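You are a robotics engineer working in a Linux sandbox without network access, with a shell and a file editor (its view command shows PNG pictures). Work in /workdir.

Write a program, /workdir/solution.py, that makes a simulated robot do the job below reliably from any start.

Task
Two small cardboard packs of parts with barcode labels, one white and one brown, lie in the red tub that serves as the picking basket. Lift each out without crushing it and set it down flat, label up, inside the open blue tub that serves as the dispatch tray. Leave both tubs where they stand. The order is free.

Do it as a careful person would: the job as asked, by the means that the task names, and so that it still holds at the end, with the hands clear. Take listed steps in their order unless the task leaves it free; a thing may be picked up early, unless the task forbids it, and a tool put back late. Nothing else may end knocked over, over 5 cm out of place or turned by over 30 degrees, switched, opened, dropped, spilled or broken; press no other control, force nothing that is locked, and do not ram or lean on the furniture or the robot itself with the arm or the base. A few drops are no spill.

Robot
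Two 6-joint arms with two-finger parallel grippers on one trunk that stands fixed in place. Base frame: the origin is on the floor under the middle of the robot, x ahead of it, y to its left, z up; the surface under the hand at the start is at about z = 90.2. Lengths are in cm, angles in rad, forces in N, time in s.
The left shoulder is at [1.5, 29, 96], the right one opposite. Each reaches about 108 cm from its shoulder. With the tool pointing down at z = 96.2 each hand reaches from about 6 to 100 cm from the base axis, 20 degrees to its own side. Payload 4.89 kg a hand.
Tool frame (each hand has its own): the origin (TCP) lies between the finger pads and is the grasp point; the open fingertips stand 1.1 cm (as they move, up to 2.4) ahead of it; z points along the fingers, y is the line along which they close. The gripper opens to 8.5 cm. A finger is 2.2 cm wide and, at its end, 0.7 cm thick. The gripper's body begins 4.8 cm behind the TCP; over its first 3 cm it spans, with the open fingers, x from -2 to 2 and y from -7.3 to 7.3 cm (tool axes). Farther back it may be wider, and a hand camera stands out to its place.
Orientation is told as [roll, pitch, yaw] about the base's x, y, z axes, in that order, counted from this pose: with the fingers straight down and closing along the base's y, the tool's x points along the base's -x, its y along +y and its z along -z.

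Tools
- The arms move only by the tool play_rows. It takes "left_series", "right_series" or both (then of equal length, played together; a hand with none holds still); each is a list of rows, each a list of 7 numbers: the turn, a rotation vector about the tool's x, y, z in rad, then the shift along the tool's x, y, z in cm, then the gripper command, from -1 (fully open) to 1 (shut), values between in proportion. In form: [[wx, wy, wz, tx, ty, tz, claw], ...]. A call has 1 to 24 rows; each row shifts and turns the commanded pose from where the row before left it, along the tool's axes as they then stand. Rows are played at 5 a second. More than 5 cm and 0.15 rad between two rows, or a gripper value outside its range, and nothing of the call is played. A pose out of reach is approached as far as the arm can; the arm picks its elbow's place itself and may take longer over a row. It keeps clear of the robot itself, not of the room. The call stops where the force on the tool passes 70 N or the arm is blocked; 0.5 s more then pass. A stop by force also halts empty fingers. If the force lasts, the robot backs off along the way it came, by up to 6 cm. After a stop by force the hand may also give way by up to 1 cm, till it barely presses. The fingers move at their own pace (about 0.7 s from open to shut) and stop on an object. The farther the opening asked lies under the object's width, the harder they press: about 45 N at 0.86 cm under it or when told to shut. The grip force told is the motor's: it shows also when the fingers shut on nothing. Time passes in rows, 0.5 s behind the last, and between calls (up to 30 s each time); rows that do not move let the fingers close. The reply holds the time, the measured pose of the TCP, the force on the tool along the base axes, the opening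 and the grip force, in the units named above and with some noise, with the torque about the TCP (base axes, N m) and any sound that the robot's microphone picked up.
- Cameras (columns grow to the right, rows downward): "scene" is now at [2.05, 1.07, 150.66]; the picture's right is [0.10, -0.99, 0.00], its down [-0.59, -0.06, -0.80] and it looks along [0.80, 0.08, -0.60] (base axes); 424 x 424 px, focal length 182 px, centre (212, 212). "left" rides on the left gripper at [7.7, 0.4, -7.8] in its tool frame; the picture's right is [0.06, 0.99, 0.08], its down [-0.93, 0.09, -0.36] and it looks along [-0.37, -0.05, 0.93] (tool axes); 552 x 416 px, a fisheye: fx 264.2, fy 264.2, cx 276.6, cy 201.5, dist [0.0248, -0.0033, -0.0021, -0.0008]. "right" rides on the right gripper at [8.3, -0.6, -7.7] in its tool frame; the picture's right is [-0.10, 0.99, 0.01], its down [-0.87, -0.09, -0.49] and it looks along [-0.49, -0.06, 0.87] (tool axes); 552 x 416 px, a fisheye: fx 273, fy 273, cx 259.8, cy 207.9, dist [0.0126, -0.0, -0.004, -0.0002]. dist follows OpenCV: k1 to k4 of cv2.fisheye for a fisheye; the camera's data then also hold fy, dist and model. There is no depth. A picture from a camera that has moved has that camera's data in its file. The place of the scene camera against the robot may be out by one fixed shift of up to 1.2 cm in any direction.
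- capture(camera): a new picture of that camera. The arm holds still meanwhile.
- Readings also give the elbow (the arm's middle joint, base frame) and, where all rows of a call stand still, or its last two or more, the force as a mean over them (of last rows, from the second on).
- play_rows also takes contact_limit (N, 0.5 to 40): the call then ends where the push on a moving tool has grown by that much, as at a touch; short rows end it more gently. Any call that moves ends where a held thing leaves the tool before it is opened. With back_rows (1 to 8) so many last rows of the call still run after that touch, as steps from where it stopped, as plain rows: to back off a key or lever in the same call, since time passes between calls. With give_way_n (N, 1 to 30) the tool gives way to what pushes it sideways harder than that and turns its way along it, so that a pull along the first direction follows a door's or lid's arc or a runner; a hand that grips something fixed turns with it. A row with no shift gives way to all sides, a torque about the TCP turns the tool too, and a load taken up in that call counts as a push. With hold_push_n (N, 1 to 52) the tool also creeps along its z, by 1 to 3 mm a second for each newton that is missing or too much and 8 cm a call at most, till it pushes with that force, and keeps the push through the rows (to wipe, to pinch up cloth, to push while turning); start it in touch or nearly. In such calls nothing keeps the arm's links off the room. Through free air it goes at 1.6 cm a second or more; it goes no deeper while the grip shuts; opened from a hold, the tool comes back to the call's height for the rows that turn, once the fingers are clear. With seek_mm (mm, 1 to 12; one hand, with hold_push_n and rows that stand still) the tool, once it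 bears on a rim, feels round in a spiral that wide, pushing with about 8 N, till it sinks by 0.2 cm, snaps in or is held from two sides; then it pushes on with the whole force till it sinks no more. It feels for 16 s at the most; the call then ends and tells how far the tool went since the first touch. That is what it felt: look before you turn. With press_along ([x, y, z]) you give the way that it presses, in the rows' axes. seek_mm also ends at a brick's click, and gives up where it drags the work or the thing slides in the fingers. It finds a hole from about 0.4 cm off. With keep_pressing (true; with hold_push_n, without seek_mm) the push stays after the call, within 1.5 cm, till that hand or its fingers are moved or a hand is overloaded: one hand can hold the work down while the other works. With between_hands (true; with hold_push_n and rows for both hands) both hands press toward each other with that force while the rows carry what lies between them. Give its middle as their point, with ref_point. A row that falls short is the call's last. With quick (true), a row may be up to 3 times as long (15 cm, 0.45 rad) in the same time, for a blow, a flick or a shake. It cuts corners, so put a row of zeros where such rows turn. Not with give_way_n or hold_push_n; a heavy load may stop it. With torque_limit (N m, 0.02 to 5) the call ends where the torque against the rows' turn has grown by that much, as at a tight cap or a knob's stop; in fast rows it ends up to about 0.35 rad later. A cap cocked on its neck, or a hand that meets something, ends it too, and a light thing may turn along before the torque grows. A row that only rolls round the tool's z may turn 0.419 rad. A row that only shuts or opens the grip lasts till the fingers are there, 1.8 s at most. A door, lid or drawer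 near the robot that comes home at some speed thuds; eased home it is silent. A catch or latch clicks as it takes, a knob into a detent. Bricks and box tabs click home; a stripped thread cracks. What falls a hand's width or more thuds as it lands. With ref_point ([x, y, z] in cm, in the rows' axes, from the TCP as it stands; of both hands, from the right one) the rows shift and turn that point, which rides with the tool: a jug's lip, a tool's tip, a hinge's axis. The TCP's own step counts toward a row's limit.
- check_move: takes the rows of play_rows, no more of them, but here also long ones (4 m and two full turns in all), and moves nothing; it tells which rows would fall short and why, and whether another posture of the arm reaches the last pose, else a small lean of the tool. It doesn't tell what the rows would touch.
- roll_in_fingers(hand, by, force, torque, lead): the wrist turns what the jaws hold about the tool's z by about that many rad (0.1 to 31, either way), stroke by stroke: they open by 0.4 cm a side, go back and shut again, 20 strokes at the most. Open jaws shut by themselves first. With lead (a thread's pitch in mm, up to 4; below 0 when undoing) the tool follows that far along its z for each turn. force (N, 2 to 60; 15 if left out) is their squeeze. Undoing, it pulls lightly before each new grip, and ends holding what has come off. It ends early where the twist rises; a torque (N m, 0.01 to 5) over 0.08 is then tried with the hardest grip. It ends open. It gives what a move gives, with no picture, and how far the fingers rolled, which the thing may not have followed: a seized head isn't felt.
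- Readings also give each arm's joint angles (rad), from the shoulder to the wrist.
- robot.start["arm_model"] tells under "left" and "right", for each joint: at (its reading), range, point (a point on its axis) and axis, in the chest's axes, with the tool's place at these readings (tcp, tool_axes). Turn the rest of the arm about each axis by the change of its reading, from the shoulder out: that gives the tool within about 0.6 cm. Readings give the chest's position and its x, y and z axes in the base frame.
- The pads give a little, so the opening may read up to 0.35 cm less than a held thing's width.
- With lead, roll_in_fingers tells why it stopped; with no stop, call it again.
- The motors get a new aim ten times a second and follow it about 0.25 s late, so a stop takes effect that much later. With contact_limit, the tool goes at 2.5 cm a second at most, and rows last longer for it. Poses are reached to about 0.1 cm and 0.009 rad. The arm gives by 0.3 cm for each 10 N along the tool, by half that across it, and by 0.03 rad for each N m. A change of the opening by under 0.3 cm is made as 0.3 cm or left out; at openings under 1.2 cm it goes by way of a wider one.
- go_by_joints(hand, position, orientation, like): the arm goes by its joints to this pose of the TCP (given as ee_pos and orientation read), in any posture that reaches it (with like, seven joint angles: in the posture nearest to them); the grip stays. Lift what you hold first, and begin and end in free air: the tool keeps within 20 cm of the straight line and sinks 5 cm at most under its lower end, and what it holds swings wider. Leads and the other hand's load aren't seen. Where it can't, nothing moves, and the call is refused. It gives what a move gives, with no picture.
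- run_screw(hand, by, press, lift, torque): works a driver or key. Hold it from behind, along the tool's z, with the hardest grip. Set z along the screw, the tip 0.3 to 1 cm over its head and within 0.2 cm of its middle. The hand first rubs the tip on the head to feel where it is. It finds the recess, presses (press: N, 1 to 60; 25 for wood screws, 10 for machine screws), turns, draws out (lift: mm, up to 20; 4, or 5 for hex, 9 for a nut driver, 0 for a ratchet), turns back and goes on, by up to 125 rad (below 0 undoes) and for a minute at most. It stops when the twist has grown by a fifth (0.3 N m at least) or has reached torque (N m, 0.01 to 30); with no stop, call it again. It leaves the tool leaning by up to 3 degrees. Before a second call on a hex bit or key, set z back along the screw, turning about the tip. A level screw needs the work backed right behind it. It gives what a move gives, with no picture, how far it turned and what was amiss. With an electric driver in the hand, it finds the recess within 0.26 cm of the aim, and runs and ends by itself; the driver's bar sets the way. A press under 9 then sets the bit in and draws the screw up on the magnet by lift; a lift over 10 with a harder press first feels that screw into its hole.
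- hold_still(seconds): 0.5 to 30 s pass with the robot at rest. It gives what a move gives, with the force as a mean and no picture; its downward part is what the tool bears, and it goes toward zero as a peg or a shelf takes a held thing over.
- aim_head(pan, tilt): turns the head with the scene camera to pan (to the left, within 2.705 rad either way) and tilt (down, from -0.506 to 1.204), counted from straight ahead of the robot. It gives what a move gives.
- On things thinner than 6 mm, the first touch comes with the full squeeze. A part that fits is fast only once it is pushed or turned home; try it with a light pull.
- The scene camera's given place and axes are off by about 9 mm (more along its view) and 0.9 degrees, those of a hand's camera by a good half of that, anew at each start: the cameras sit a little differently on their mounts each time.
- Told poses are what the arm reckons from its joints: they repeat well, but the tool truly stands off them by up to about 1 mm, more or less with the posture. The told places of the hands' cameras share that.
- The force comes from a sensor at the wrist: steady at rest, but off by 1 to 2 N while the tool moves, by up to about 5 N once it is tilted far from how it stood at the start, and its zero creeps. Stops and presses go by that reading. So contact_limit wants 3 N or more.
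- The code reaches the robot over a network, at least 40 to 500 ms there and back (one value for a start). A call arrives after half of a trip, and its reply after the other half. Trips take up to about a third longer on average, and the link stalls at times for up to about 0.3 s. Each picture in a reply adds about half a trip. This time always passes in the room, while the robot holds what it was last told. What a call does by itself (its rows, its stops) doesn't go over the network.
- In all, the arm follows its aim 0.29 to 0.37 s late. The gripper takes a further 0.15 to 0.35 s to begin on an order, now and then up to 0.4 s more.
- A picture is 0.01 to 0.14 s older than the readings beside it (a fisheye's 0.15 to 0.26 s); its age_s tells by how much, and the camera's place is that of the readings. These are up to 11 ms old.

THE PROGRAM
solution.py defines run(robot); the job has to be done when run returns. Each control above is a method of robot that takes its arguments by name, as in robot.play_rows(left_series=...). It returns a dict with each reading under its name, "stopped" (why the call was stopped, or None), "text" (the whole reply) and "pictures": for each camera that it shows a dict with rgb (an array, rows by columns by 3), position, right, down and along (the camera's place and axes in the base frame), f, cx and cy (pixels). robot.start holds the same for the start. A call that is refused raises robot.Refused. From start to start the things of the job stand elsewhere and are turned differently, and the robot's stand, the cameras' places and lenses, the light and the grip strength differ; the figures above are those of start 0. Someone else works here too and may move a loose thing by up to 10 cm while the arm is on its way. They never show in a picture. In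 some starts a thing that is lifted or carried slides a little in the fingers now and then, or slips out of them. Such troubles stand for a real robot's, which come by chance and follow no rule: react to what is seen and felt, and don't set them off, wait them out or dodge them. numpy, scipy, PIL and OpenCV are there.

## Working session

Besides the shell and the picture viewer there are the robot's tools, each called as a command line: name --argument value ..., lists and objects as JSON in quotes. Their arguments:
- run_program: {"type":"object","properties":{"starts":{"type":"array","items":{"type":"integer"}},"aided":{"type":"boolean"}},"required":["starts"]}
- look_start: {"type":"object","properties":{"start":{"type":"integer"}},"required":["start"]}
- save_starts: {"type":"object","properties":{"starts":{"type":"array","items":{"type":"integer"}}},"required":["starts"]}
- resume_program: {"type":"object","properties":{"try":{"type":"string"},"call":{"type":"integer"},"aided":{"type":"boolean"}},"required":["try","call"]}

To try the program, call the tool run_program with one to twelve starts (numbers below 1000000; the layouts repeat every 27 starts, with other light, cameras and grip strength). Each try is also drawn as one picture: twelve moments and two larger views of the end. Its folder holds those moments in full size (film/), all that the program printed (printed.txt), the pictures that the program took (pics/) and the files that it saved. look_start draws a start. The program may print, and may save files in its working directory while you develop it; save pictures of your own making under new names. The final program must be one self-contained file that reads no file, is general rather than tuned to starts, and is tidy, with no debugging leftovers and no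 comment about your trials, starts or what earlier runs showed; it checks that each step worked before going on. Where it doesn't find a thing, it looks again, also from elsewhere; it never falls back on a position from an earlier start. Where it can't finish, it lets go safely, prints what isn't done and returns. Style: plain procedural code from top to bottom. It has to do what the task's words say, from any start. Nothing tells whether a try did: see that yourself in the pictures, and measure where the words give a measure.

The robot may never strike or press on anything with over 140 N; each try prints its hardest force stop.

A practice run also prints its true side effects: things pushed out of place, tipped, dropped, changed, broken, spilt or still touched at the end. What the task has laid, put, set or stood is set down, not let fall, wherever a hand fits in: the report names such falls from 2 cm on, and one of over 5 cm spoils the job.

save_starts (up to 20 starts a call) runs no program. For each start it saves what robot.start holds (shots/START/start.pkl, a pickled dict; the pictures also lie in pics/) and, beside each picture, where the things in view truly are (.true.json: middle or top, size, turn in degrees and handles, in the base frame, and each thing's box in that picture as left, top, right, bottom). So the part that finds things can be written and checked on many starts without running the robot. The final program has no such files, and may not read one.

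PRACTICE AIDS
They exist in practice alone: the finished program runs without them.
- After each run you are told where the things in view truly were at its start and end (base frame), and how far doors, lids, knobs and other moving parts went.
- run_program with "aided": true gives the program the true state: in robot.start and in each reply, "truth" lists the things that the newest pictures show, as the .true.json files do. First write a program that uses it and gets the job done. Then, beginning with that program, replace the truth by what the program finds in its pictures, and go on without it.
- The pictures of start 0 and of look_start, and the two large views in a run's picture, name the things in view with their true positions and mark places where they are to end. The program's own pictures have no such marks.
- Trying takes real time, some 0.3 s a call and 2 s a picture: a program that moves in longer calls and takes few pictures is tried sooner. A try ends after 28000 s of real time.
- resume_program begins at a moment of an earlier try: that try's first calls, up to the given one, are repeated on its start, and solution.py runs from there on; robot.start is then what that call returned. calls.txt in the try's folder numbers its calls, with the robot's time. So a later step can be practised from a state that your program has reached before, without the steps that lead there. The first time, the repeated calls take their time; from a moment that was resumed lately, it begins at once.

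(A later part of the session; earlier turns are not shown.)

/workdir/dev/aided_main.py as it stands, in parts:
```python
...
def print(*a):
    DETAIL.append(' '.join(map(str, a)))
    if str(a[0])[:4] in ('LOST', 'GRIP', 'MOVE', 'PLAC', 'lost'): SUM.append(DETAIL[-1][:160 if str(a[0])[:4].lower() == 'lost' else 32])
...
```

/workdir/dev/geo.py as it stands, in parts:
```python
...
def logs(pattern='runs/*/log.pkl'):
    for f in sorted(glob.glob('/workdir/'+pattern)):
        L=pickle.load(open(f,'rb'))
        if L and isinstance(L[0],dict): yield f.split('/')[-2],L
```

```bash
cd /workdir && ls && ls dev runs shots && cat dev/motion.py
```

```text
dev
pics
runs
shots
solution.py
start0
dev:
aided_main.py
exp_drag.py
exp_grip.py
exp_grip2.py
exp_grip3.py
geo.py
mont.py
motion.py
plantest.py

runs:
002_start4
003_start0
003_start1
003_start2
003_start3
003_start5
003_start6
003_start8
003_start9
004_start0
004_start1
004_start6
005_start1
005_start10
005_start3
005_start6
005_start7
006_start1
006_start11
006_start12
006_start3
006_start4
006_start7
007_start10
007_start11
007_start12
007_start13
007_start27
007_start28
007_start29
007_start30
007_start31
007_start32
007_start5
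007_start7
008_start1
008_start12
008_start31
008_start32

shots:
0
1
10
11
12
13
2
3
4
5
6
7
8
9
import itertools

import cv2
import numpy as np
from scipy.spatial.transform import Rotation

# Lengths are in cm, angles in rad, forces in N.
HANDS = ("left", "right")
UP = np.array([0.0, 0.0, 1.0])
TOOL_DOWN = np.diag([-1.0, 1.0, -1.0])
OPEN = 8.5
REACH = 80.0
TWIST = 2.97
PACK_SIZE = {"white": np.array([9.0, 6.5, 4.5]), "brown": np.array([8.0, 6.0, 5.0])}
TUB_FLOOR = np.array([13.1, 8.7])
TUB_MOUTH = np.array([15.35, 10.3])
TUB_RIM = np.array([16.2, 11.2])
TUB_HEIGHT = 14.1
TUB_BASE = 0.3
CARRY = 22.0
SLIDE_OPENING = 3.0


class Trouble(Exception):
    """A step did not go as planned."""


def unit(v):
    return v / np.linalg.norm(v)


def turn(axis, angle):
    return Rotation.from_rotvec(np.asarray(axis, float) * angle).as_matrix()


def box_corners(size):
    return np.array(list(itertools.product((-0.5, 0.5), repeat=3))) * size


def arm_dimensions(model, chest):
    """Base point and wrist offsets of one arm."""
    point, axis = np.array(model["point"]), np.array(model["axis"])
    wrist = (point[6] - point[5]) @ axis[5]
    return {"base": point[0] + chest, "offset": (point[6] - point[0]) @ axis[1], "wrist": abs(wrist),
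            "tool": np.linalg.norm(model["tcp"] - point[5] - wrist * axis[5])}


def arm_posture(arm, p, z):
    """Heading, fifth axis, wrist points and stretch of the arm, for a TCP p with the fingers along z."""
    centre = p - arm["tool"] * z
    d = centre - arm["base"]
    heading = np.arctan2(d[1], d[0]) - np.arcsin(np.clip(arm["offset"] / np.hypot(d[0], d[1]), -1, 1))
    ahead = np.array([np.cos(heading), np.sin(heading), 0.0])
    across = np.array([-ahead[1], ahead[0], 0.0])
    fifth = unit(np.cross(z, across))
    inner = centre - arm["wrist"] * fifth
    outer = inner - arm["offset"] * across
    return ahead, fifth, np.array([centre, inner, outer]), np.linalg.norm(outer - arm["base"])


def twist_of(arm, p, R):
    """Angle of the last joint, anticlockwise seen from above."""
    fifth = arm_posture(arm, p, R[:, 2])[1]
    return np.arctan2(np.cross(fifth, R[:, 0]) @ R[:, 2], -fifth @ R[:, 0])


def axes_in_reach(arm, p, z, twist):
    """Tool axes for this twist, with the fingers leaned outward from z as far as the reach demands."""
    for _ in range(40):
        ahead, fifth, _, stretch = arm_posture(arm, p, z)
        if stretch <= REACH:
            break
        z = turn(np.cross(ahead, UP), 0.02) @ z
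    x = -turn(z, -twist) @ fifth
    return np.column_stack([x, np.cross(z, x), z])


def line(arm, start, goal, step):
    """Poses along a straight line; the last joint turns the way its range allows."""
    (p0, R0), (p1, R1) = start, goal
    t0, t1 = twist_of(arm, p0, R0), np.clip(twist_of(arm, p1, R1), -TWIST, TWIST)
    lean = np.linalg.norm(R1[:, 2] - R0[:, 2])
    count = int(np.ceil(max(np.linalg.norm(p1 - p0) / step, abs(t1 - t0) / 0.12, lean / 0.07, 1)))
    poses = []
    for s in np.arange(1, count + 1) / count:
        p = p0 + s * (p1 - p0)
        poses.append((p, axes_in_reach(arm, p, unit((1 - s) * R0[:, 2] + s * R1[:, 2]), t0 + s * (t1 - t0))))
    return poses


def tool_pose(job, hand):
    reading = job["reading"]
    R = Rotation.from_euler("xyz", reading[hand + "_orientation"]).as_matrix() @ TOOL_DOWN
    return np.array(reading[hand + "_ee_pos"], float), R


def claw(opening):
    return float(np.clip(1 - 2 * opening / OPEN, -1, 1))


def play(job, hand, poses, **limits):
    """Play the poses as rows. Returns why the arm stopped early, or None."""
    p, R = tool_pose(job, hand)
    rows = []
    for p1, R1 in poses:
        spin = Rotation.from_matrix(R.T @ R1).as_rotvec()
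        parts = int(max(np.linalg.norm(spin) / 0.145, np.linalg.norm(p1 - p) / 4.8)) + 1
        for k in range(parts):
            shift = (R @ turn(spin, k / parts)).T @ (p1 - p) / parts
            rows.append([*(spin / parts).tolist(), *shift.tolist(), claw(job["opening"][hand])])
        p, R = p1, R1
    for first in range(0, len(rows), 24):
        job["reading"] = job["robot"].play_rows(**{hand + "_series": rows[first:first + 24]}, **limits)
        if job["reading"]["stopped"]:
            return job["reading"]["stopped"]
    return None


def move(job, hand, goal, step=3.5, **limits):
    return play(job, hand, line(job["arms"][hand], tool_pose(job, hand), goal, step), **limits)


def set_opening(job, hand, opening):
    job["opening"][hand] = opening
    job["reading"] = job["robot"].play_rows(**{hand + "_series": [[0, 0, 0, 0, 0, 0, claw(opening)]] * 4})
    return job["reading"][hand + "_gripper_width"], job["reading"][hand + "_gripper_force"]


def travel(job, hand, goal, step=4.0):
    """Rise to the carrying height, cross over, and come down on the goal."""
    arm = job["arms"][hand]
    p, R = tool_pose(job, hand)
    level = job["table"] + CARRY
    stops = [(p, R)]
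    if p[2] < level - 1:
        stops.append((np.array([p[0], p[1], level]), R))
    if goal[0][2] < level - 1:
        stops.append((np.array([goal[0][0], goal[0][1], level]), goal[1]))
    stops.append(goal)
    poses = [stops[0]]
    for stop in stops[1:]:
        poses += line(arm, poses[-1], stop, step)
    return play(job, hand, poses[1:])


def fingertip(opening):
    """How far the fingertips stand ahead of the TCP."""
    return 1.1 + 1.3 * np.sqrt(max(0.0, 1 - (opening / OPEN) ** 2))


def hand_points(opening, camera):
    """Points on the outside of the gripper and its camera, in the tool frame."""
    tip = fingertip(opening)
    gap, knuckle = opening / 2, 7.3 - 0.12 * (OPEN - opening)
    profile = [(1.1, gap, tip), (1.1, gap + 0.7, tip), (1.1, gap + 0.8, tip - 1.8), (1.1, gap + 1.2, tip - 3.4),
               (1.6, (gap + 1.8 + knuckle) / 2, -3.5), (2.0, knuckle, -4.8), (2.0, knuckle, -6.3),
               (2.0, knuckle, -7.8), (2.0, knuckle - 0.8, -9.5), (2.0, 2.0, -4.8)]
    points = [(sx * x, sy * y, z) for x, y, z in profile for sx in (-1, 1) for sy in (-1, 1)]
    points += [(4.2 * np.cos(a), 4.2 * np.sin(a), z) for a in np.arange(8) * np.pi / 4 for z in (-8, -11, -14, -17)]
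    return np.vstack([points, camera + [0.3, 0, -0.8] + box_corners(np.array([4.0, 5.0, 3.6]))])


def in_tub_frame(tub, points):
    return (points - tub[:3]) @ turn(UP, tub[3])


def wall_depth(local):
    """How far points given in a tub's frame lie inside its sloping walls."""
    share = np.clip(local[..., 2:] / TUB_HEIGHT, 0, 1)
    return np.min(TUB_FLOOR + share * (TUB_MOUTH - TUB_FLOOR) - np.abs(local[..., :2]), axis=-1)


def tub_holding(job, point):
    return next((name for name, tub in job["tubs"].items() if wall_depth(in_tub_frame(tub, point)) > 0), None)


def box_distance(pack, points):
    q = np.abs((points - pack["centre"]) @ pack["axes"]) - pack["size"] / 2
    return np.linalg.norm(np.maximum(q, 0), axis=-1) + np.minimum(q.max(axis=-1), 0)


def clearance(job, hand, pose, points, others):
    """Least distance of the tool's points and the wrist from the tubs and the other packs."""
    p, R = pose
    world = p + points @ R.T
    least = arm_posture(job["arms"][hand], p, R[:, 2])[2][:, 2].min() - job["table"] - TUB_HEIGHT - 4.5
    for tub in job["tubs"].values():
        local = in_tub_frame(tub, world)
        depth = wall_depth(local)
        beside = depth if wall_depth(in_tub_frame(tub, p)) > 0 else -depth - 2.0
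        least = min(least, np.maximum(beside, local[:, 2] - TUB_HEIGHT).min())
    for pack in others:
        least = min(least, box_distance(pack, world).min())
    return least


def stop_cost(job, hand, pose, points, others):
    """Cost of going straight down to this pose and up again; infinite where it cannot be done."""
    arm = job["arms"][hand]
    p, R = pose
    twist = twist_of(arm, p, R)
    if abs(twist) > TWIST or arm_posture(arm, p, R[:, 2])[3] > REACH:
        return np.inf
    least = clearance(job, hand, pose, points, others)
    for rise in (3, 6, 9, 12, 15, CARRY - 3):
        if least < 0.3:
            return np.inf
        q = p + rise * UP
        S = axes_in_reach(arm, q, R[:, 2], twist)
        least = min(least, clearance(job, hand, (q, S), points, others))
    extra_lean = np.linalg.norm(S[:, 2] - R[:, 2])
    if least < 0.3 or extra_lean > 0.5:
        return np.inf
    return 6 * max(0.0, 1.5 - least) ** 2 + 3 * extra_lean + 2 * max(0.0, abs(twist) - 2.8)


def upright_side(pack):
    return int(np.argmax(np.abs(pack["axes"][2])))


def grasp_options(job, pack, others, leans):
    """Ways to take the pack, cheapest first, each with the pack's pose in the fingers."""
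    options = []
    up = upright_side(pack)
    normal = pack["axes"][:, up] * np.sign(pack["axes"][2, up])
    height = pack["size"][up]
    middle = pack["centre"] + normal * max(3.0 - height / 2, height / 2 - 2.5)
    sides = [k for k in range(3) if k != up and pack["size"][k] < OPEN - 1.5]
    for hand, side, sign, lean in itertools.product(HANDS, sides, (1, -1), leans):
        y = sign * pack["axes"][:, side]
        square = np.column_stack([np.cross(y, -normal), y, -normal]) @ turn([0, 1, 0], lean)
        width = pack["size"][side]
        points = hand_points(OPEN, job["cameras"][hand])
        cost, aside = stop_cost(job, hand, (middle, square), points, others), 0.0
        if cost > 1.5:
            cost, aside = min([(cost, 0.0)] + [
                (stop_cost(job, hand, (middle + shift * y, square), points, others) + 1.5, shift) for shift in (0.4, -0.4)])
        if np.isfinite(cost):
            options.append({"cost": cost + 4 * abs(lean), "hand": hand, "pose": (middle + aside * y, square), "width": width,
                            "held": (square.T @ (pack["centre"] - middle), square.T @ pack["axes"])})
    return sorted(options, key=lambda option: option["cost"])


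def tool_pose_for(held, centre, axes):
    """Where the tool must be so that the held pack lies at this centre with these axes."""
    R = axes @ held[1].T
    return centre - R @ held[0], R


def place_cost(job, grasp, size, spot, others):
    hand, held = grasp["hand"], grasp["held"]
    points = np.vstack([hand_points(min(OPEN, grasp["width"] + 1.5), job["cameras"][hand]),
                        held[0] + box_corners(size) @ held[1].T])
    return stop_cost(job, hand, tool_pose_for(held, *spot), points, others)


def tray_spots(job, size, end):
    """Flat, label-up poses in one half of the blue tub, each with a cost for lying off the best place."""
    tub = job["tubs"]["blue"]
    for along, aside, skew, flip in itertools.product((6.0, 7.0), (0.0,), (0.0, 0.2, -0.2), (0.0, np.pi)):
        centre = tub[:3] + turn(UP, tub[3]) @ [end * along, aside, TUB_BASE + size[2] / 2]
        yield (centre, turn(UP, tub[3] + skew + flip)), abs(along - 6.0) + 6 * abs(skew)


def best_move(job, pack, grasps, spots, others):
    """The cheapest pair of a grasp and a spot, or None."""
    best = None
    for grasp in grasps:
        for spot, extra in spots:
            if best and grasp["cost"] + extra >= best["cost"]:
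                continue
            cost = grasp["cost"] + extra + place_cost(job, grasp, pack["size"], spot, others)
            if np.isfinite(cost) and (best is None or cost < best["cost"]):
                best = {"cost": cost, "grasp": grasp, "spot": spot}
    return best


def pack_room(job, pack, others):
    """Least distance of a lying pack from the tubs' walls and the other packs."""
    grid = np.array(list(itertools.product((-0.5, 0.0, 0.5), repeat=3)))
    points = pack["centre"] + (grid * pack["size"]) @ pack["axes"].T
    gaps = [box_distance(other, points).min() for other in others]
    for tub in job["tubs"].values():
        depth = wall_depth(in_tub_frame(tub, points))
        gaps.append(depth.min() if wall_depth(in_tub_frame(tub, pack["centre"])) > 0 else -depth.max() - 0.5)
    return min(gaps)


def plan_slide(job, pack, others):
    """A short slide by the pack's top to a place where the fingers fit round it, or None."""
    room = min(pack_room(job, pack, others), 0.3) - 0.1
    goals = []
    for length, angle in itertools.product((1.5, 3.0, 4.5, 6.5), np.arange(12) * np.pi / 6):
        shift = turn(UP, angle) @ pack["axes"][:, (upright_side(pack) + 1) % 3] * length
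        way = [dict(pack, centre=pack["centre"] + s * shift) for s in (0.33, 0.67, 1.0)]
        if all(pack_room(job, stage, others) > room for stage in way):
            grasps = grasp_options(job, way[-1], others, (0.0, 0.3, -0.3))
            if grasps:
                goals.append((grasps[0]["cost"] + 0.25 * length, shift))
    up = upright_side(pack)
    top = pack["centre"] + UP * (pack["size"][up] / 2 + fingertip(SLIDE_OPENING))
    for _, shift in sorted(goals, key=lambda goal: goal[0])[:6]:
        presses = []
        for hand, quarter, lead in itertools.product(HANDS, range(4), (0.0, 1.0)):
            y = turn(UP, quarter * np.pi / 2) @ pack["axes"][:, (up + 1) % 3]
            R = np.column_stack([np.cross(y, -UP), y, -UP])
            p = top + lead * unit(shift)
            points = hand_points(SLIDE_OPENING, job["cameras"][hand])
            cost = sum(stop_cost(job, hand, (q, R), points, others) for q in (p, p + shift))
            presses.append({"cost": cost + lead, "hand": hand, "pose": (p, R), "shift": shift})
        best = min(presses, key=lambda press: press["cost"])
        if np.isfinite(best["cost"]):
            return best
    return None
```

```bash
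cd /workdir && cat dev/aided_main.py && cat dev/geo.py dev/mont.py
```

```text
import pickle, time
DETAIL = []
_print = print
def print(*a):
    DETAIL.append(' '.join(map(str, a)))
    if str(a[0])[:4] in ('LOST', 'GRIP', 'MOVE', 'PLAC', 'lost'): SUM.append(DETAIL[-1][:160 if str(a[0])[:4].lower() == 'lost' else 32])
LEANS = (0.0, 0.17, -0.17, 0.35, -0.35, 0.5, -0.5)
NAMES = {"cup hooks box": "white", "o-rings box": "brown"}
LOG = []
SUM = []


def absorb(job, truth):
    for t in truth:
        if t["name"] in NAMES:
            n = NAMES[t["name"]]
            job["packs"][n] = {"name": n, "size": PACK_SIZE[n], "centre": np.array(t["centre"]), "axes": turn(UP, np.radians(t["yaw"])), "tilt": t["tilt"]}
    tubs = [t for t in truth if t["name"] == "storage tub"]
    for t in tubs:
        a = np.radians(t["yaw"]); c = np.array(t["centre"]) - 0.5 * np.array([np.cos(a), np.sin(a), 0]); c[2] = t["foot_top_z"][0]
        job["table"] = c[2]
        if "red" in job["tubs"]:
            n = "red" if np.linalg.norm(job["tubs"]["red"][:2] - c[:2]) < 14 else "blue"
        else:
            n = "red" if any(np.linalg.norm(p["centre"][:2] - c[:2]) < 12 for p in job["packs"].values()) else "blue"
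        job["tubs"][n] = np.array([*c, a])


def snap(job, cam, tag):
    r = job["robot"].capture(camera=cam)
    rd = job["reading"]
    LOG.append({"tag": tag, "cam": cam, "pic": r["pictures"][cam], "truth": r["truth"], "reading": {k: v for k, v in rd.items() if k not in ("truth", "pictures", "text")}})
    absorb(job, r["truth"])
    h = cam if cam != "scene" else "left"
    print(f"{tag:8s} t={rd['t']} {h} {rd[h+'_ee_pos']} w={rd[h+'_gripper_width']} f={rd[h+'_gripper_force']}",
          [(t["name"][:3], t["centre"], t["yaw"], t["tilt"]) for t in r["truth"] if t["name"] in NAMES],
          [t["centre"][:2] for t in r["truth"] if t["name"] == "storage tub"] if tag in ("scene", "over", "after") else "")


def park(job, hand):
    s = 1 if hand == "left" else -1
    travel(job, hand, (np.array([35.0, 56.0 * s, 126.0]), turn(UP, 0.3 * s) @ TOOL_DOWN))


def look_tub(job, name):
    tub = job["tubs"][name]
    hand = min(HANDS, key=lambda h: np.linalg.norm(tub[:2] - job["arms"][h]["base"][:2]))
    use(job, hand)
    d = tub[:2] - job["arms"][hand]["base"][:2]; head = np.arctan2(d[1], d[0])
    yaw = head + (tub[3] + np.pi / 2 - head + np.pi / 2) % np.pi - np.pi / 2
    p = tub[:3] + turn(UP, yaw) @ [-1.0, 0, 31.0]
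    travel(job, hand, (p, turn(UP, yaw) @ TOOL_DOWN))
    snap(job, hand, "tub " + name)


def use(job, hand):
    other = HANDS[hand == "left"]
    if job.get("busy") != hand:
        park(job, other)
    job["busy"] = hand


def run(robot):
    try:
        main(robot)
    finally:
        pickle.dump(LOG, open("log.pkl", "wb"))
        open("detail.txt", "w").write("\n".join(DETAIL))
        for l in SUM: _print(l)


def main(robot):
    st = robot.start
    job = {"robot": robot, "reading": st, "opening": {h: OPEN for h in HANDS}, "tubs": {}, "packs": {}, "table": 90.2,
           "arms": {h: arm_dimensions(st["arm_model"][h], np.array(st["chest position"])) for h in HANDS}, "cameras": {}}
    for h in HANDS:
        p, R = tool_pose(job, h)
        job["cameras"][h] = R.T @ (st["pictures"][h]["position"] - p)
    absorb(job, st["truth"])
    under = 0.2
    print("UNDER", under)
    for h, y in (("right", -22), ("left", 38)):
        travel(job, h, (np.array([42.0, y, 130.0]), TOOL_DOWN))
    robot.aim_head(pan=0.2, tilt=0.8)
    for c in ("scene", "left", "right"):
        snap(job, c, "scene" if c == "scene" else "survey")
    look_tub(job, "blue"); look_tub(job, "red")
    for attempt in range(10):
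        todo = [p for p in job["packs"].values() if tub_holding(job, p["centre"]) != "blue" and p["tilt"] < 10]
        if not todo:
            break
        t0 = time.process_time()
        plans = []
        for pack in todo:
            others = [p for p in job["packs"].values() if p is not pack]
            grasps = grasp_options(job, pack, others, LEANS)
            for end in (1, -1):
                m = best_move(job, pack, grasps, list(tray_spots(job, pack["size"], end)), others)
                print("  plan", pack["name"], end, len(grasps), m and (round(m["cost"], 1), m["grasp"]["hand"], np.round(m["grasp"]["pose"][1][:, 2], 2)))
                if m: plans.append((m["cost"], pack, m, end))
        print("plan time", time.process_time() - t0)
        if not plans or min(t[0] for t in plans) > 5:
            pack = todo[0]; others = [p for p in job["packs"].values() if p is not pack]
            t0 = time.process_time(); sl = plan_slide(job, pack, others)
            SUM.append(("SLIDE", in_tub_frame(job["tubs"]["red"], pack["centre"]).round(1).tolist(), sl and sl["shift"].round(1).tolist(), round(time.process_time() - t0, 1)))
            if not sl: break
            hand = sl["hand"]; p, R = sl["pose"]; use(job, hand)
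            travel(job, hand, (p + 14 * UP, R)); set_opening(job, hand, SLIDE_OPENING); move(job, hand, (p + 1.5 * UP, R)); snap(job, hand, "presl")
            move(job, hand, (p - 1.0 * UP, R), 0.15, contact_limit=3)
            q = tool_pose(job, hand)[0]
            move(job, hand, (q + sl["shift"], R), 0.25, hold_push_n=4)
            q = tool_pose(job, hand)[0]
            move(job, hand, (np.array([q[0], q[1], job["table"] + CARRY]), R), 2); set_opening(job, hand, OPEN); snap(job, hand, "hover")
            continue
        _, pack, m, end = min(plans, key=lambda t: t[0])
        g = m["grasp"]; hand = g["hand"]; p, R = g["pose"]; name = pack["name"]
        use(job, hand)
        moved = lambda: np.linalg.norm(job["packs"][name]["centre"] - pack["centre"]) > 0.4
        if job["opening"][hand] != OPEN: set_opening(job, hand, OPEN)
        travel(job, hand, (np.array([p[0], p[1], job["table"] + CARRY]), R)); snap(job, hand, "hover")
        if moved(): print("MOVED at hover"); continue
        pre = p - 5.5 * R[:, 2]
        move(job, hand, (pre, R), 3); snap(job, hand, "pre")
        if moved(): print("MOVED at pre"); continue
        why = move(job, hand, (p, R), 0.5, contact_limit=4); snap(job, hand, "down")
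        if why or moved():
            print("MOVED/TOUCH at down", why); move(job, hand, (pre, R), 2); snap(job, hand, "pre"); continue
        set_opening(job, hand, g["width"] + 0.4)
        print("GRIP", name, under, set_opening(job, hand, g["width"] - under))
        why = move(job, hand, (p + 3 * UP, R), 0.75); snap(job, hand, "lift")
        if not why:
            why = move(job, hand, (np.array([p[0], p[1], job["table"] + CARRY]), R), 2.5); snap(job, hand, "up")
        q, S = tool_pose_for(g["held"], *m["spot"])
        if not why:
            why = travel(job, hand, (np.array([q[0], q[1], job["table"] + CARRY]), S), 3); snap(job, hand, "over")
        if not why:
            why = move(job, hand, (q + 4 * UP, S), 2.5); snap(job, hand, "low")
        if why or job["reading"][hand + "_gripper_force"] < 2:
            print("LOST", why); set_opening(job, hand, OPEN); snap(job, hand, "lost"); look_tub(job, "red"); look_tub(job, "blue"); snap(job, "scene", "scene"); continue
        why = move(job, hand, (q - 1 * UP, S), 0.25, contact_limit=3.5)
        print("PLACE dz", round(tool_pose(job, hand)[0][2] - q[2], 2), job["reading"][hand + "_contact_force"], (why or "")[:70])
        set_opening(job, hand, g["width"] + 1.5)
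        p1, R1 = tool_pose(job, hand)
        move(job, hand, (p1 - 5 * R1[:, 2], R1), 2)
        move(job, hand, (np.array([q[0], q[1], job["table"] + CARRY]), S), 3); snap(job, hand, "after")
    look_tub(job, "blue")
import numpy as np, cv2, pickle, json
def project(pic,P):
    d=np.asarray(P,float)-pic['position']
    x,y,z=d@pic['right'],d@pic['down'],d@pic['along']
    if pic.get('model')=='fisheye':
        r=np.maximum(np.hypot(x,y),1e-9); t=np.arctan2(r,z); k=pic['dist']
        s=t*(1+k[0]*t**2+k[1]*t**4+k[2]*t**6+k[3]*t**8)/r
    else: s=1/np.maximum(z,1e-3)
    return np.stack([pic['cx']+pic['f']*s*x,pic['cy']+pic.get('fy',pic['f'])*s*y],-1)
def ortho(pic,c,yaw,hu,hv,ppc,z):
    u,v=np.meshgrid(np.arange(-hu*ppc,hu*ppc+1)/ppc,np.arange(-hv*ppc,hv*ppc+1)/ppc)
    v=-v
    P=np.stack([c[0]+u*np.cos(yaw)-v*np.sin(yaw),c[1]+u*np.sin(yaw)+v*np.cos(yaw),u*0+z],-1)
    q=project(pic,P).astype(np.float32)
    return cv2.remap(pic['rgb'],q[...,0],q[...,1],cv2.INTER_CUBIC)
def grid(im,hu,hv,ppc,step=1):
    im=im.copy()
    for a in range(-int(hu),int(hu)+1):
        for b in range(-int(hv),int(hv)+1):
            if a%step==0 and b%step==0: cv2.circle(im,(int((a+hu)*ppc),int((b+hv)*ppc)),2 if a%5==0 and b%5==0 else 0,(0,255,0),-1)
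    return im
import glob
def logs(pattern='runs/*/log.pkl'):
    for f in sorted(glob.glob('/workdir/'+pattern)):
        L=pickle.load(open(f,'rb'))
        if L and isinstance(L[0],dict): yield f.split('/')[-2],L
import sys, numpy as np
from PIL import Image, ImageDraw
def mont(files,out,cols=3,scale=1.0):
    ims=[]
    for f in files:
        im=Image.open(f).convert('RGB'); c=Image.new('RGB',(552,424)); c.paste(im,(0,0)); ImageDraw.Draw(c).text((4,4),'/'.join(f.split('/')[-3:]),fill=(255,255,0)); ims.append(c.resize((int(552*scale),int(424*scale)),Image.LANCZOS))
    w,h=ims[0].size; rows=(len(ims)+cols-1)//cols
    M=Image.new('RGB',(w*cols,h*rows))
    for i,im in enumerate(ims): M.paste(im,(i%cols*w,i//cols*h))
    M.save(out)
if __name__=='__main__':
    mont(sys.argv[4:],sys.argv[1],int(sys.argv[2]),float(sys.argv[3]))
```

```bash
cd /workdir && cat > /tmp/a.py <<'E'
import sys; sys.path.insert(0,'dev')
from geo import *
from PIL import Image
R=dict(logs())
for k,L in R.items(): print(k,[ (e['tag'],e['cam'][0]) for e in L][:6], len(L))
L=R['007_start7']
print(L[0]['truth']); print({k:v for k,v in L[1]['pic'].items() if k!='rgb'})
ims=[]
for k in ['007_start7','007_start10','007_start28','007_start13']:
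    row=[]
    for e in R[k][:3]:
        c=np.zeros((424,552,3),np.uint8); im=e['pic']['rgb']; c[:im.shape[0],:im.shape[1]]=im; row.append(c)
    ims.append(np.hstack(row))
Image.fromarray(np.vstack(ims)).save('pics/m.png')
E
python3 /tmp/a.py
```

```text
003_start0 [('scene', 's'), ('survey', 'l'), ('survey', 'r'), ('tub blue', 'l'), ('tub red', 'r'), ('hover', 'l')] 24
003_start1 [('scene', 's'), ('survey', 'l'), ('survey', 'r'), ('tub blue', 'r'), ('tub red', 'l'), ('hover', 'l')] 22
003_start2 [('scene', 's'), ('survey', 'l'), ('survey', 'r'), ('tub blue', 'l'), ('tub red', 'r'), ('hover', 'l')] 22
003_start3 [('scene', 's'), ('survey', 'l'), ('survey', 'r'), ('tub blue', 'l'), ('tub red', 'l'), ('hover', 'l')] 22
003_start5 [('scene', 's'), ('survey', 'l'), ('survey', 'r'), ('tub blue', 'l'), ('tub red', 'l'), ('hover', 'l')] 17
003_start6 [('scene', 's'), ('survey', 'l'), ('survey', 'r'), ('tub blue', 'l'), ('tub red', 'r'), ('hover', 'r')] 22
003_start8 [('scene', 's'), ('survey', 'l'), ('survey', 'r'), ('tub blue', 'r'), ('tub red', 'l'), ('hover', 'l')] 25
003_start9 [('scene', 's'), ('survey', 'l'), ('survey', 'r'), ('tub blue', 'r'), ('tub red', 'l'), ('hover', 'l')] 25
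004_start0 [('down', 'r'), ('squeezed', 'r'), ('end', 'r')] 3
004_start1 [('down', 'l'), ('squeezed', 'l'), ('end', 'l')] 3
004_start6 [('down', 'r'), ('squeezed', 'r'), ('end', 'r')] 3
005_start1 [('down', 'l'), ('end', 'l')] 2
005_start10 [('down', 'l'), ('end', 'l')] 2
005_start3 [('down', 'l'), ('end', 'l')] 2
005_start6 [('down', 'l'), ('end', 'l')] 2
005_start7 [('down', 'r'), ('end', 'r')] 2
006_start1 [('pre', 'l'), ('dragged', 'l'), ('pre', 'l'), ('dragged', 'l'), ('after', 'l')] 5
006_start11 [('pre', 'l'), ('dragged', 'l'), ('pre', 'l'), ('dragged', 'l'), ('after', 'l')] 5
006_start12 [('pre', 'l'), ('pre', 'l'), ('dragged', 'l'), ('pre', 'l'), ('dragged', 'l'), ('after', 'l')] 6
006_start3 [('pre', 'l'), ('dragged', 'l'), ('pre', 'l'), ('dragged', 'l'), ('after', 'l')] 5
006_start4 [('pre', 'r'), ('dragged', 'r'), ('pre', 'r'), ('dragged', 'r'), ('after', 'r')] 5
006_start7 [('pre', 'r'), ('pre', 'r'), ('dragged', 'r'), ('pre', 'r'), ('dragged', 'r'), ('after', 'r')] 6
007_start10 [('scene', 's'), ('survey', 'l'), ('survey', 'r'), ('tub blue', 'l'), ('tub red', 'r'), ('hover', 'l')] 22
007_start11 [('scene', 's'), ('survey', 'l'), ('survey', 'r'), ('tub blue', 'l'), ('tub red', 'l'), ('hover', 'l')] 32
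007_start12 [('scene', 's'), ('survey', 'l'), ('survey', 'r'), ('tub blue', 'r'), ('tub red', 'l'), ('hover', 'l')] 113
007_start13 [('scene', 's'), ('survey', 'l'), ('survey', 'r'), ('tub blue', 'l'), ('tub red', 'l'), ('hover', 'l')] 32
007_start27 [('scene', 's'), ('survey', 'l'), ('survey', 'r'), ('tub blue', 'l'), ('tub red', 'r'), ('hover', 'l')] 22
007_start28 [('scene', 's'), ('survey', 'l'), ('survey', 'r'), ('tub blue', 'r'), ('tub red', 'l'), ('hover', 'l')] 24
007_start29 [('scene', 's'), ('survey', 'l'), ('survey', 'r'), ('tub blue', 'l'), ('tub red', 'r'), ('hover', 'l')] 27
007_start30 [('scene', 's'), ('survey', 'l'), ('survey', 'r'), ('tub blue', 'l'), ('tub red', 'l'), ('hover', 'l')] 31
007_start31 [('scene', 's'), ('survey', 'l'), ('survey', 'r'), ('tub blue', 'l'), ('tub red', 'r'), ('hover', 'l')] 116
007_start32 [('scene', 's'), ('survey', 'l'), ('survey', 'r'), ('tub blue', 'l'), ('tub red', 'l'), ('hover', 'l')] 22
007_start5 [('scene', 's'), ('survey', 'l'), ('survey', 'r'), ('tub blue', 'l'), ('tub red', 'l'), ('hover', 'l')] 22
007_start7 [('scene', 's'), ('survey', 'l'), ('survey', 'r'), ('tub blue', 'l'), ('tub red', 'r'), ('hover', 'l')] 22
008_start1 [('pre', 'l'), ('down', 'l'), ('end', 'l'), ('pre', 'l'), ('down', 'l'), ('end', 'l')] 6
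008_start12 [('pre', 'l'), ('down', 'l'), ('end', 'l'), ('pre', 'l'), ('down', 'l'), ('end', 'l')] 6
008_start31 [('pre', 'r'), ('down', 'r'), ('end', 'r'), ('pre', 'l'), ('down', 'l'), ('end', 'l')] 6
008_start32 [('pre', 'l'), ('down', 'l'), ('end', 'l'), ('pre', 'l'), ('down', 'l'), ('end', 'l')] 6
[{'name': 'o-rings box', 'centre': [58.6, -21.0, 93.7], 'size': [8.0, 6.0, 5.0], 'yaw': 78.0, 'tilt': 0, 'foot_top_z': [91.2, 96.2]}, {'name': 'tub blue', 'top': [48.9, 41.3, 91.2], 'size': [26.2, 17.4], 'yaw': -43.0}, {'name': 'cup hooks box', 'centre': [61.0, -9.2, 93.4], 'size': [9.0, 6.5, 4.5], 'yaw': 78.0, 'tilt': 0, 'foot_top_z': [91.2, 95.7]}, {'name': 'storage tub', 'centre': [49.3, 41.0, 97.9], 'size': [33.5, 22.5, 14.1], 'yaw': -43.0, 'tilt': 0, 'foot_top_z': [90.9, 105.0]}, {'name': 'storage tub', 'centre': [59.9, -14.6, 97.9], 'size': [33.5, 22.5, 14.1], 'yaw': 78.0, 'tilt': 0, 'foot_top_z': [90.9, 105.0]}]
{'position': array([ 33.95,  37.94, 138.06]), 'right': array([-0.0587,  0.995 , -0.0809]), 'down': array([0.8785, 0.09  , 0.4691]), 'along': array([ 0.4741, -0.0436, -0.8794]), 'f': 274.4, 'cx': 267.5, 'cy': 198.7, 'fy': 274.4, 'dist': array([ 0.0033,  0.0103, -0.004 , -0.0003]), 'model': 'fisheye', 'age_s': 0.189}
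```

View /workdir/pics/m.png

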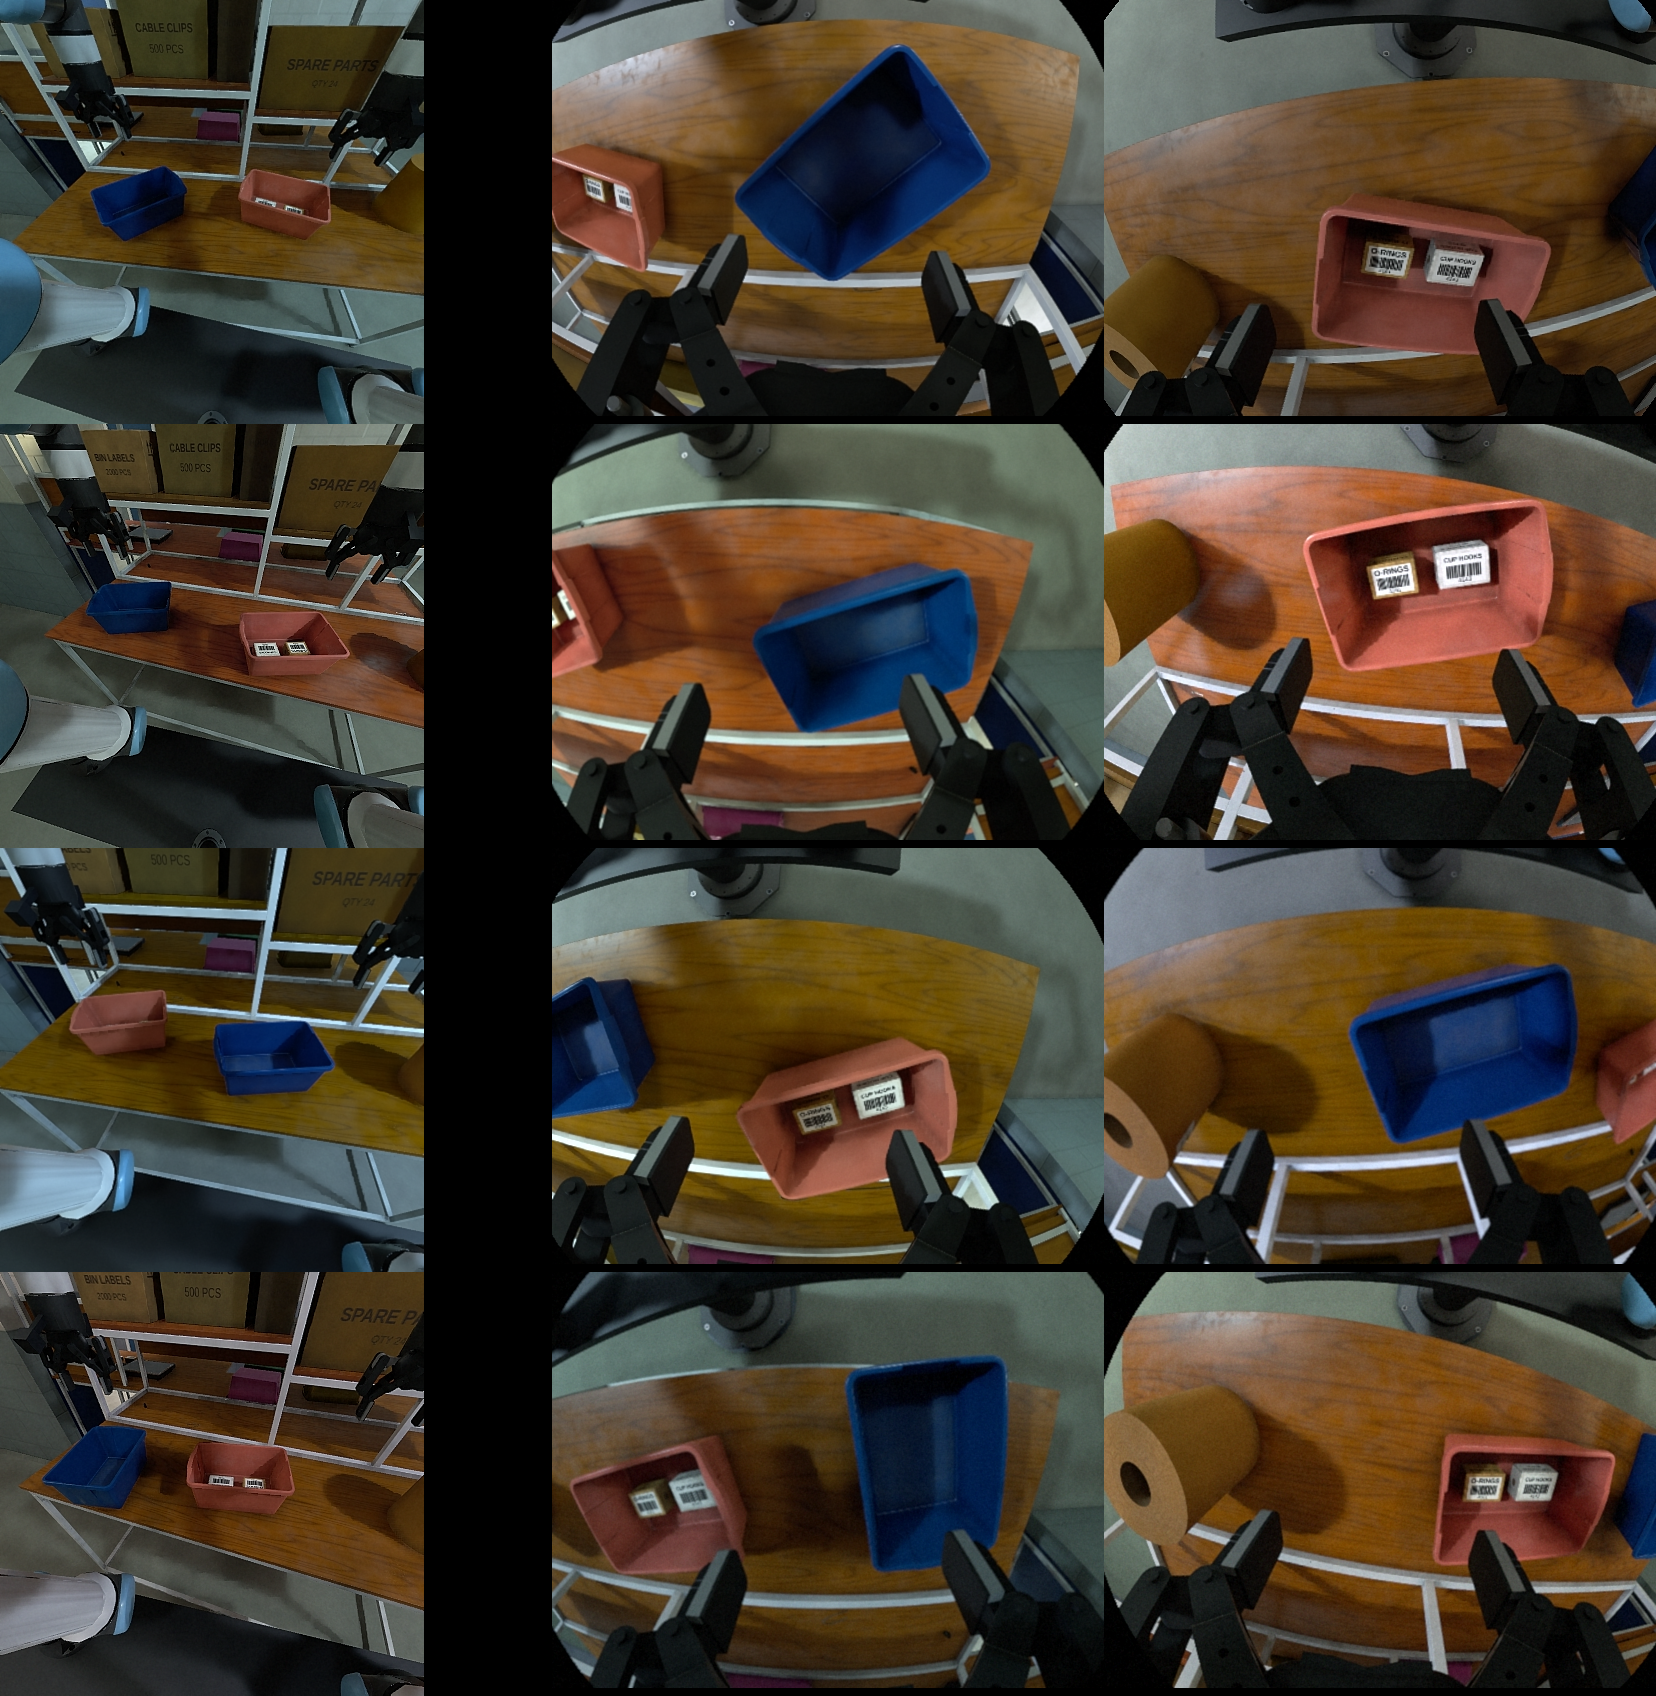

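```bash
cd /workdir && cat > /tmp/a.py <<'E'
import sys; sys.path.insert(0,'dev')
from geo import *
from PIL import Image
R=dict(logs())
ims=[]
for k in ['007_start7','007_start10','007_start28']:
    L=R[k]
    sel=[next(e for e in L if e['tag']==t) for t in ('tub red','hover','pre','down','lift','after')]
    for part in (sel[:3],sel[3:]):
        ims.append(np.hstack([e['pic']['rgb'] for e in part]))
Image.fromarray(np.vstack(ims[:4])).save('pics/m.png')
E
python3 /tmp/a.py
```

```text
(no output)
```

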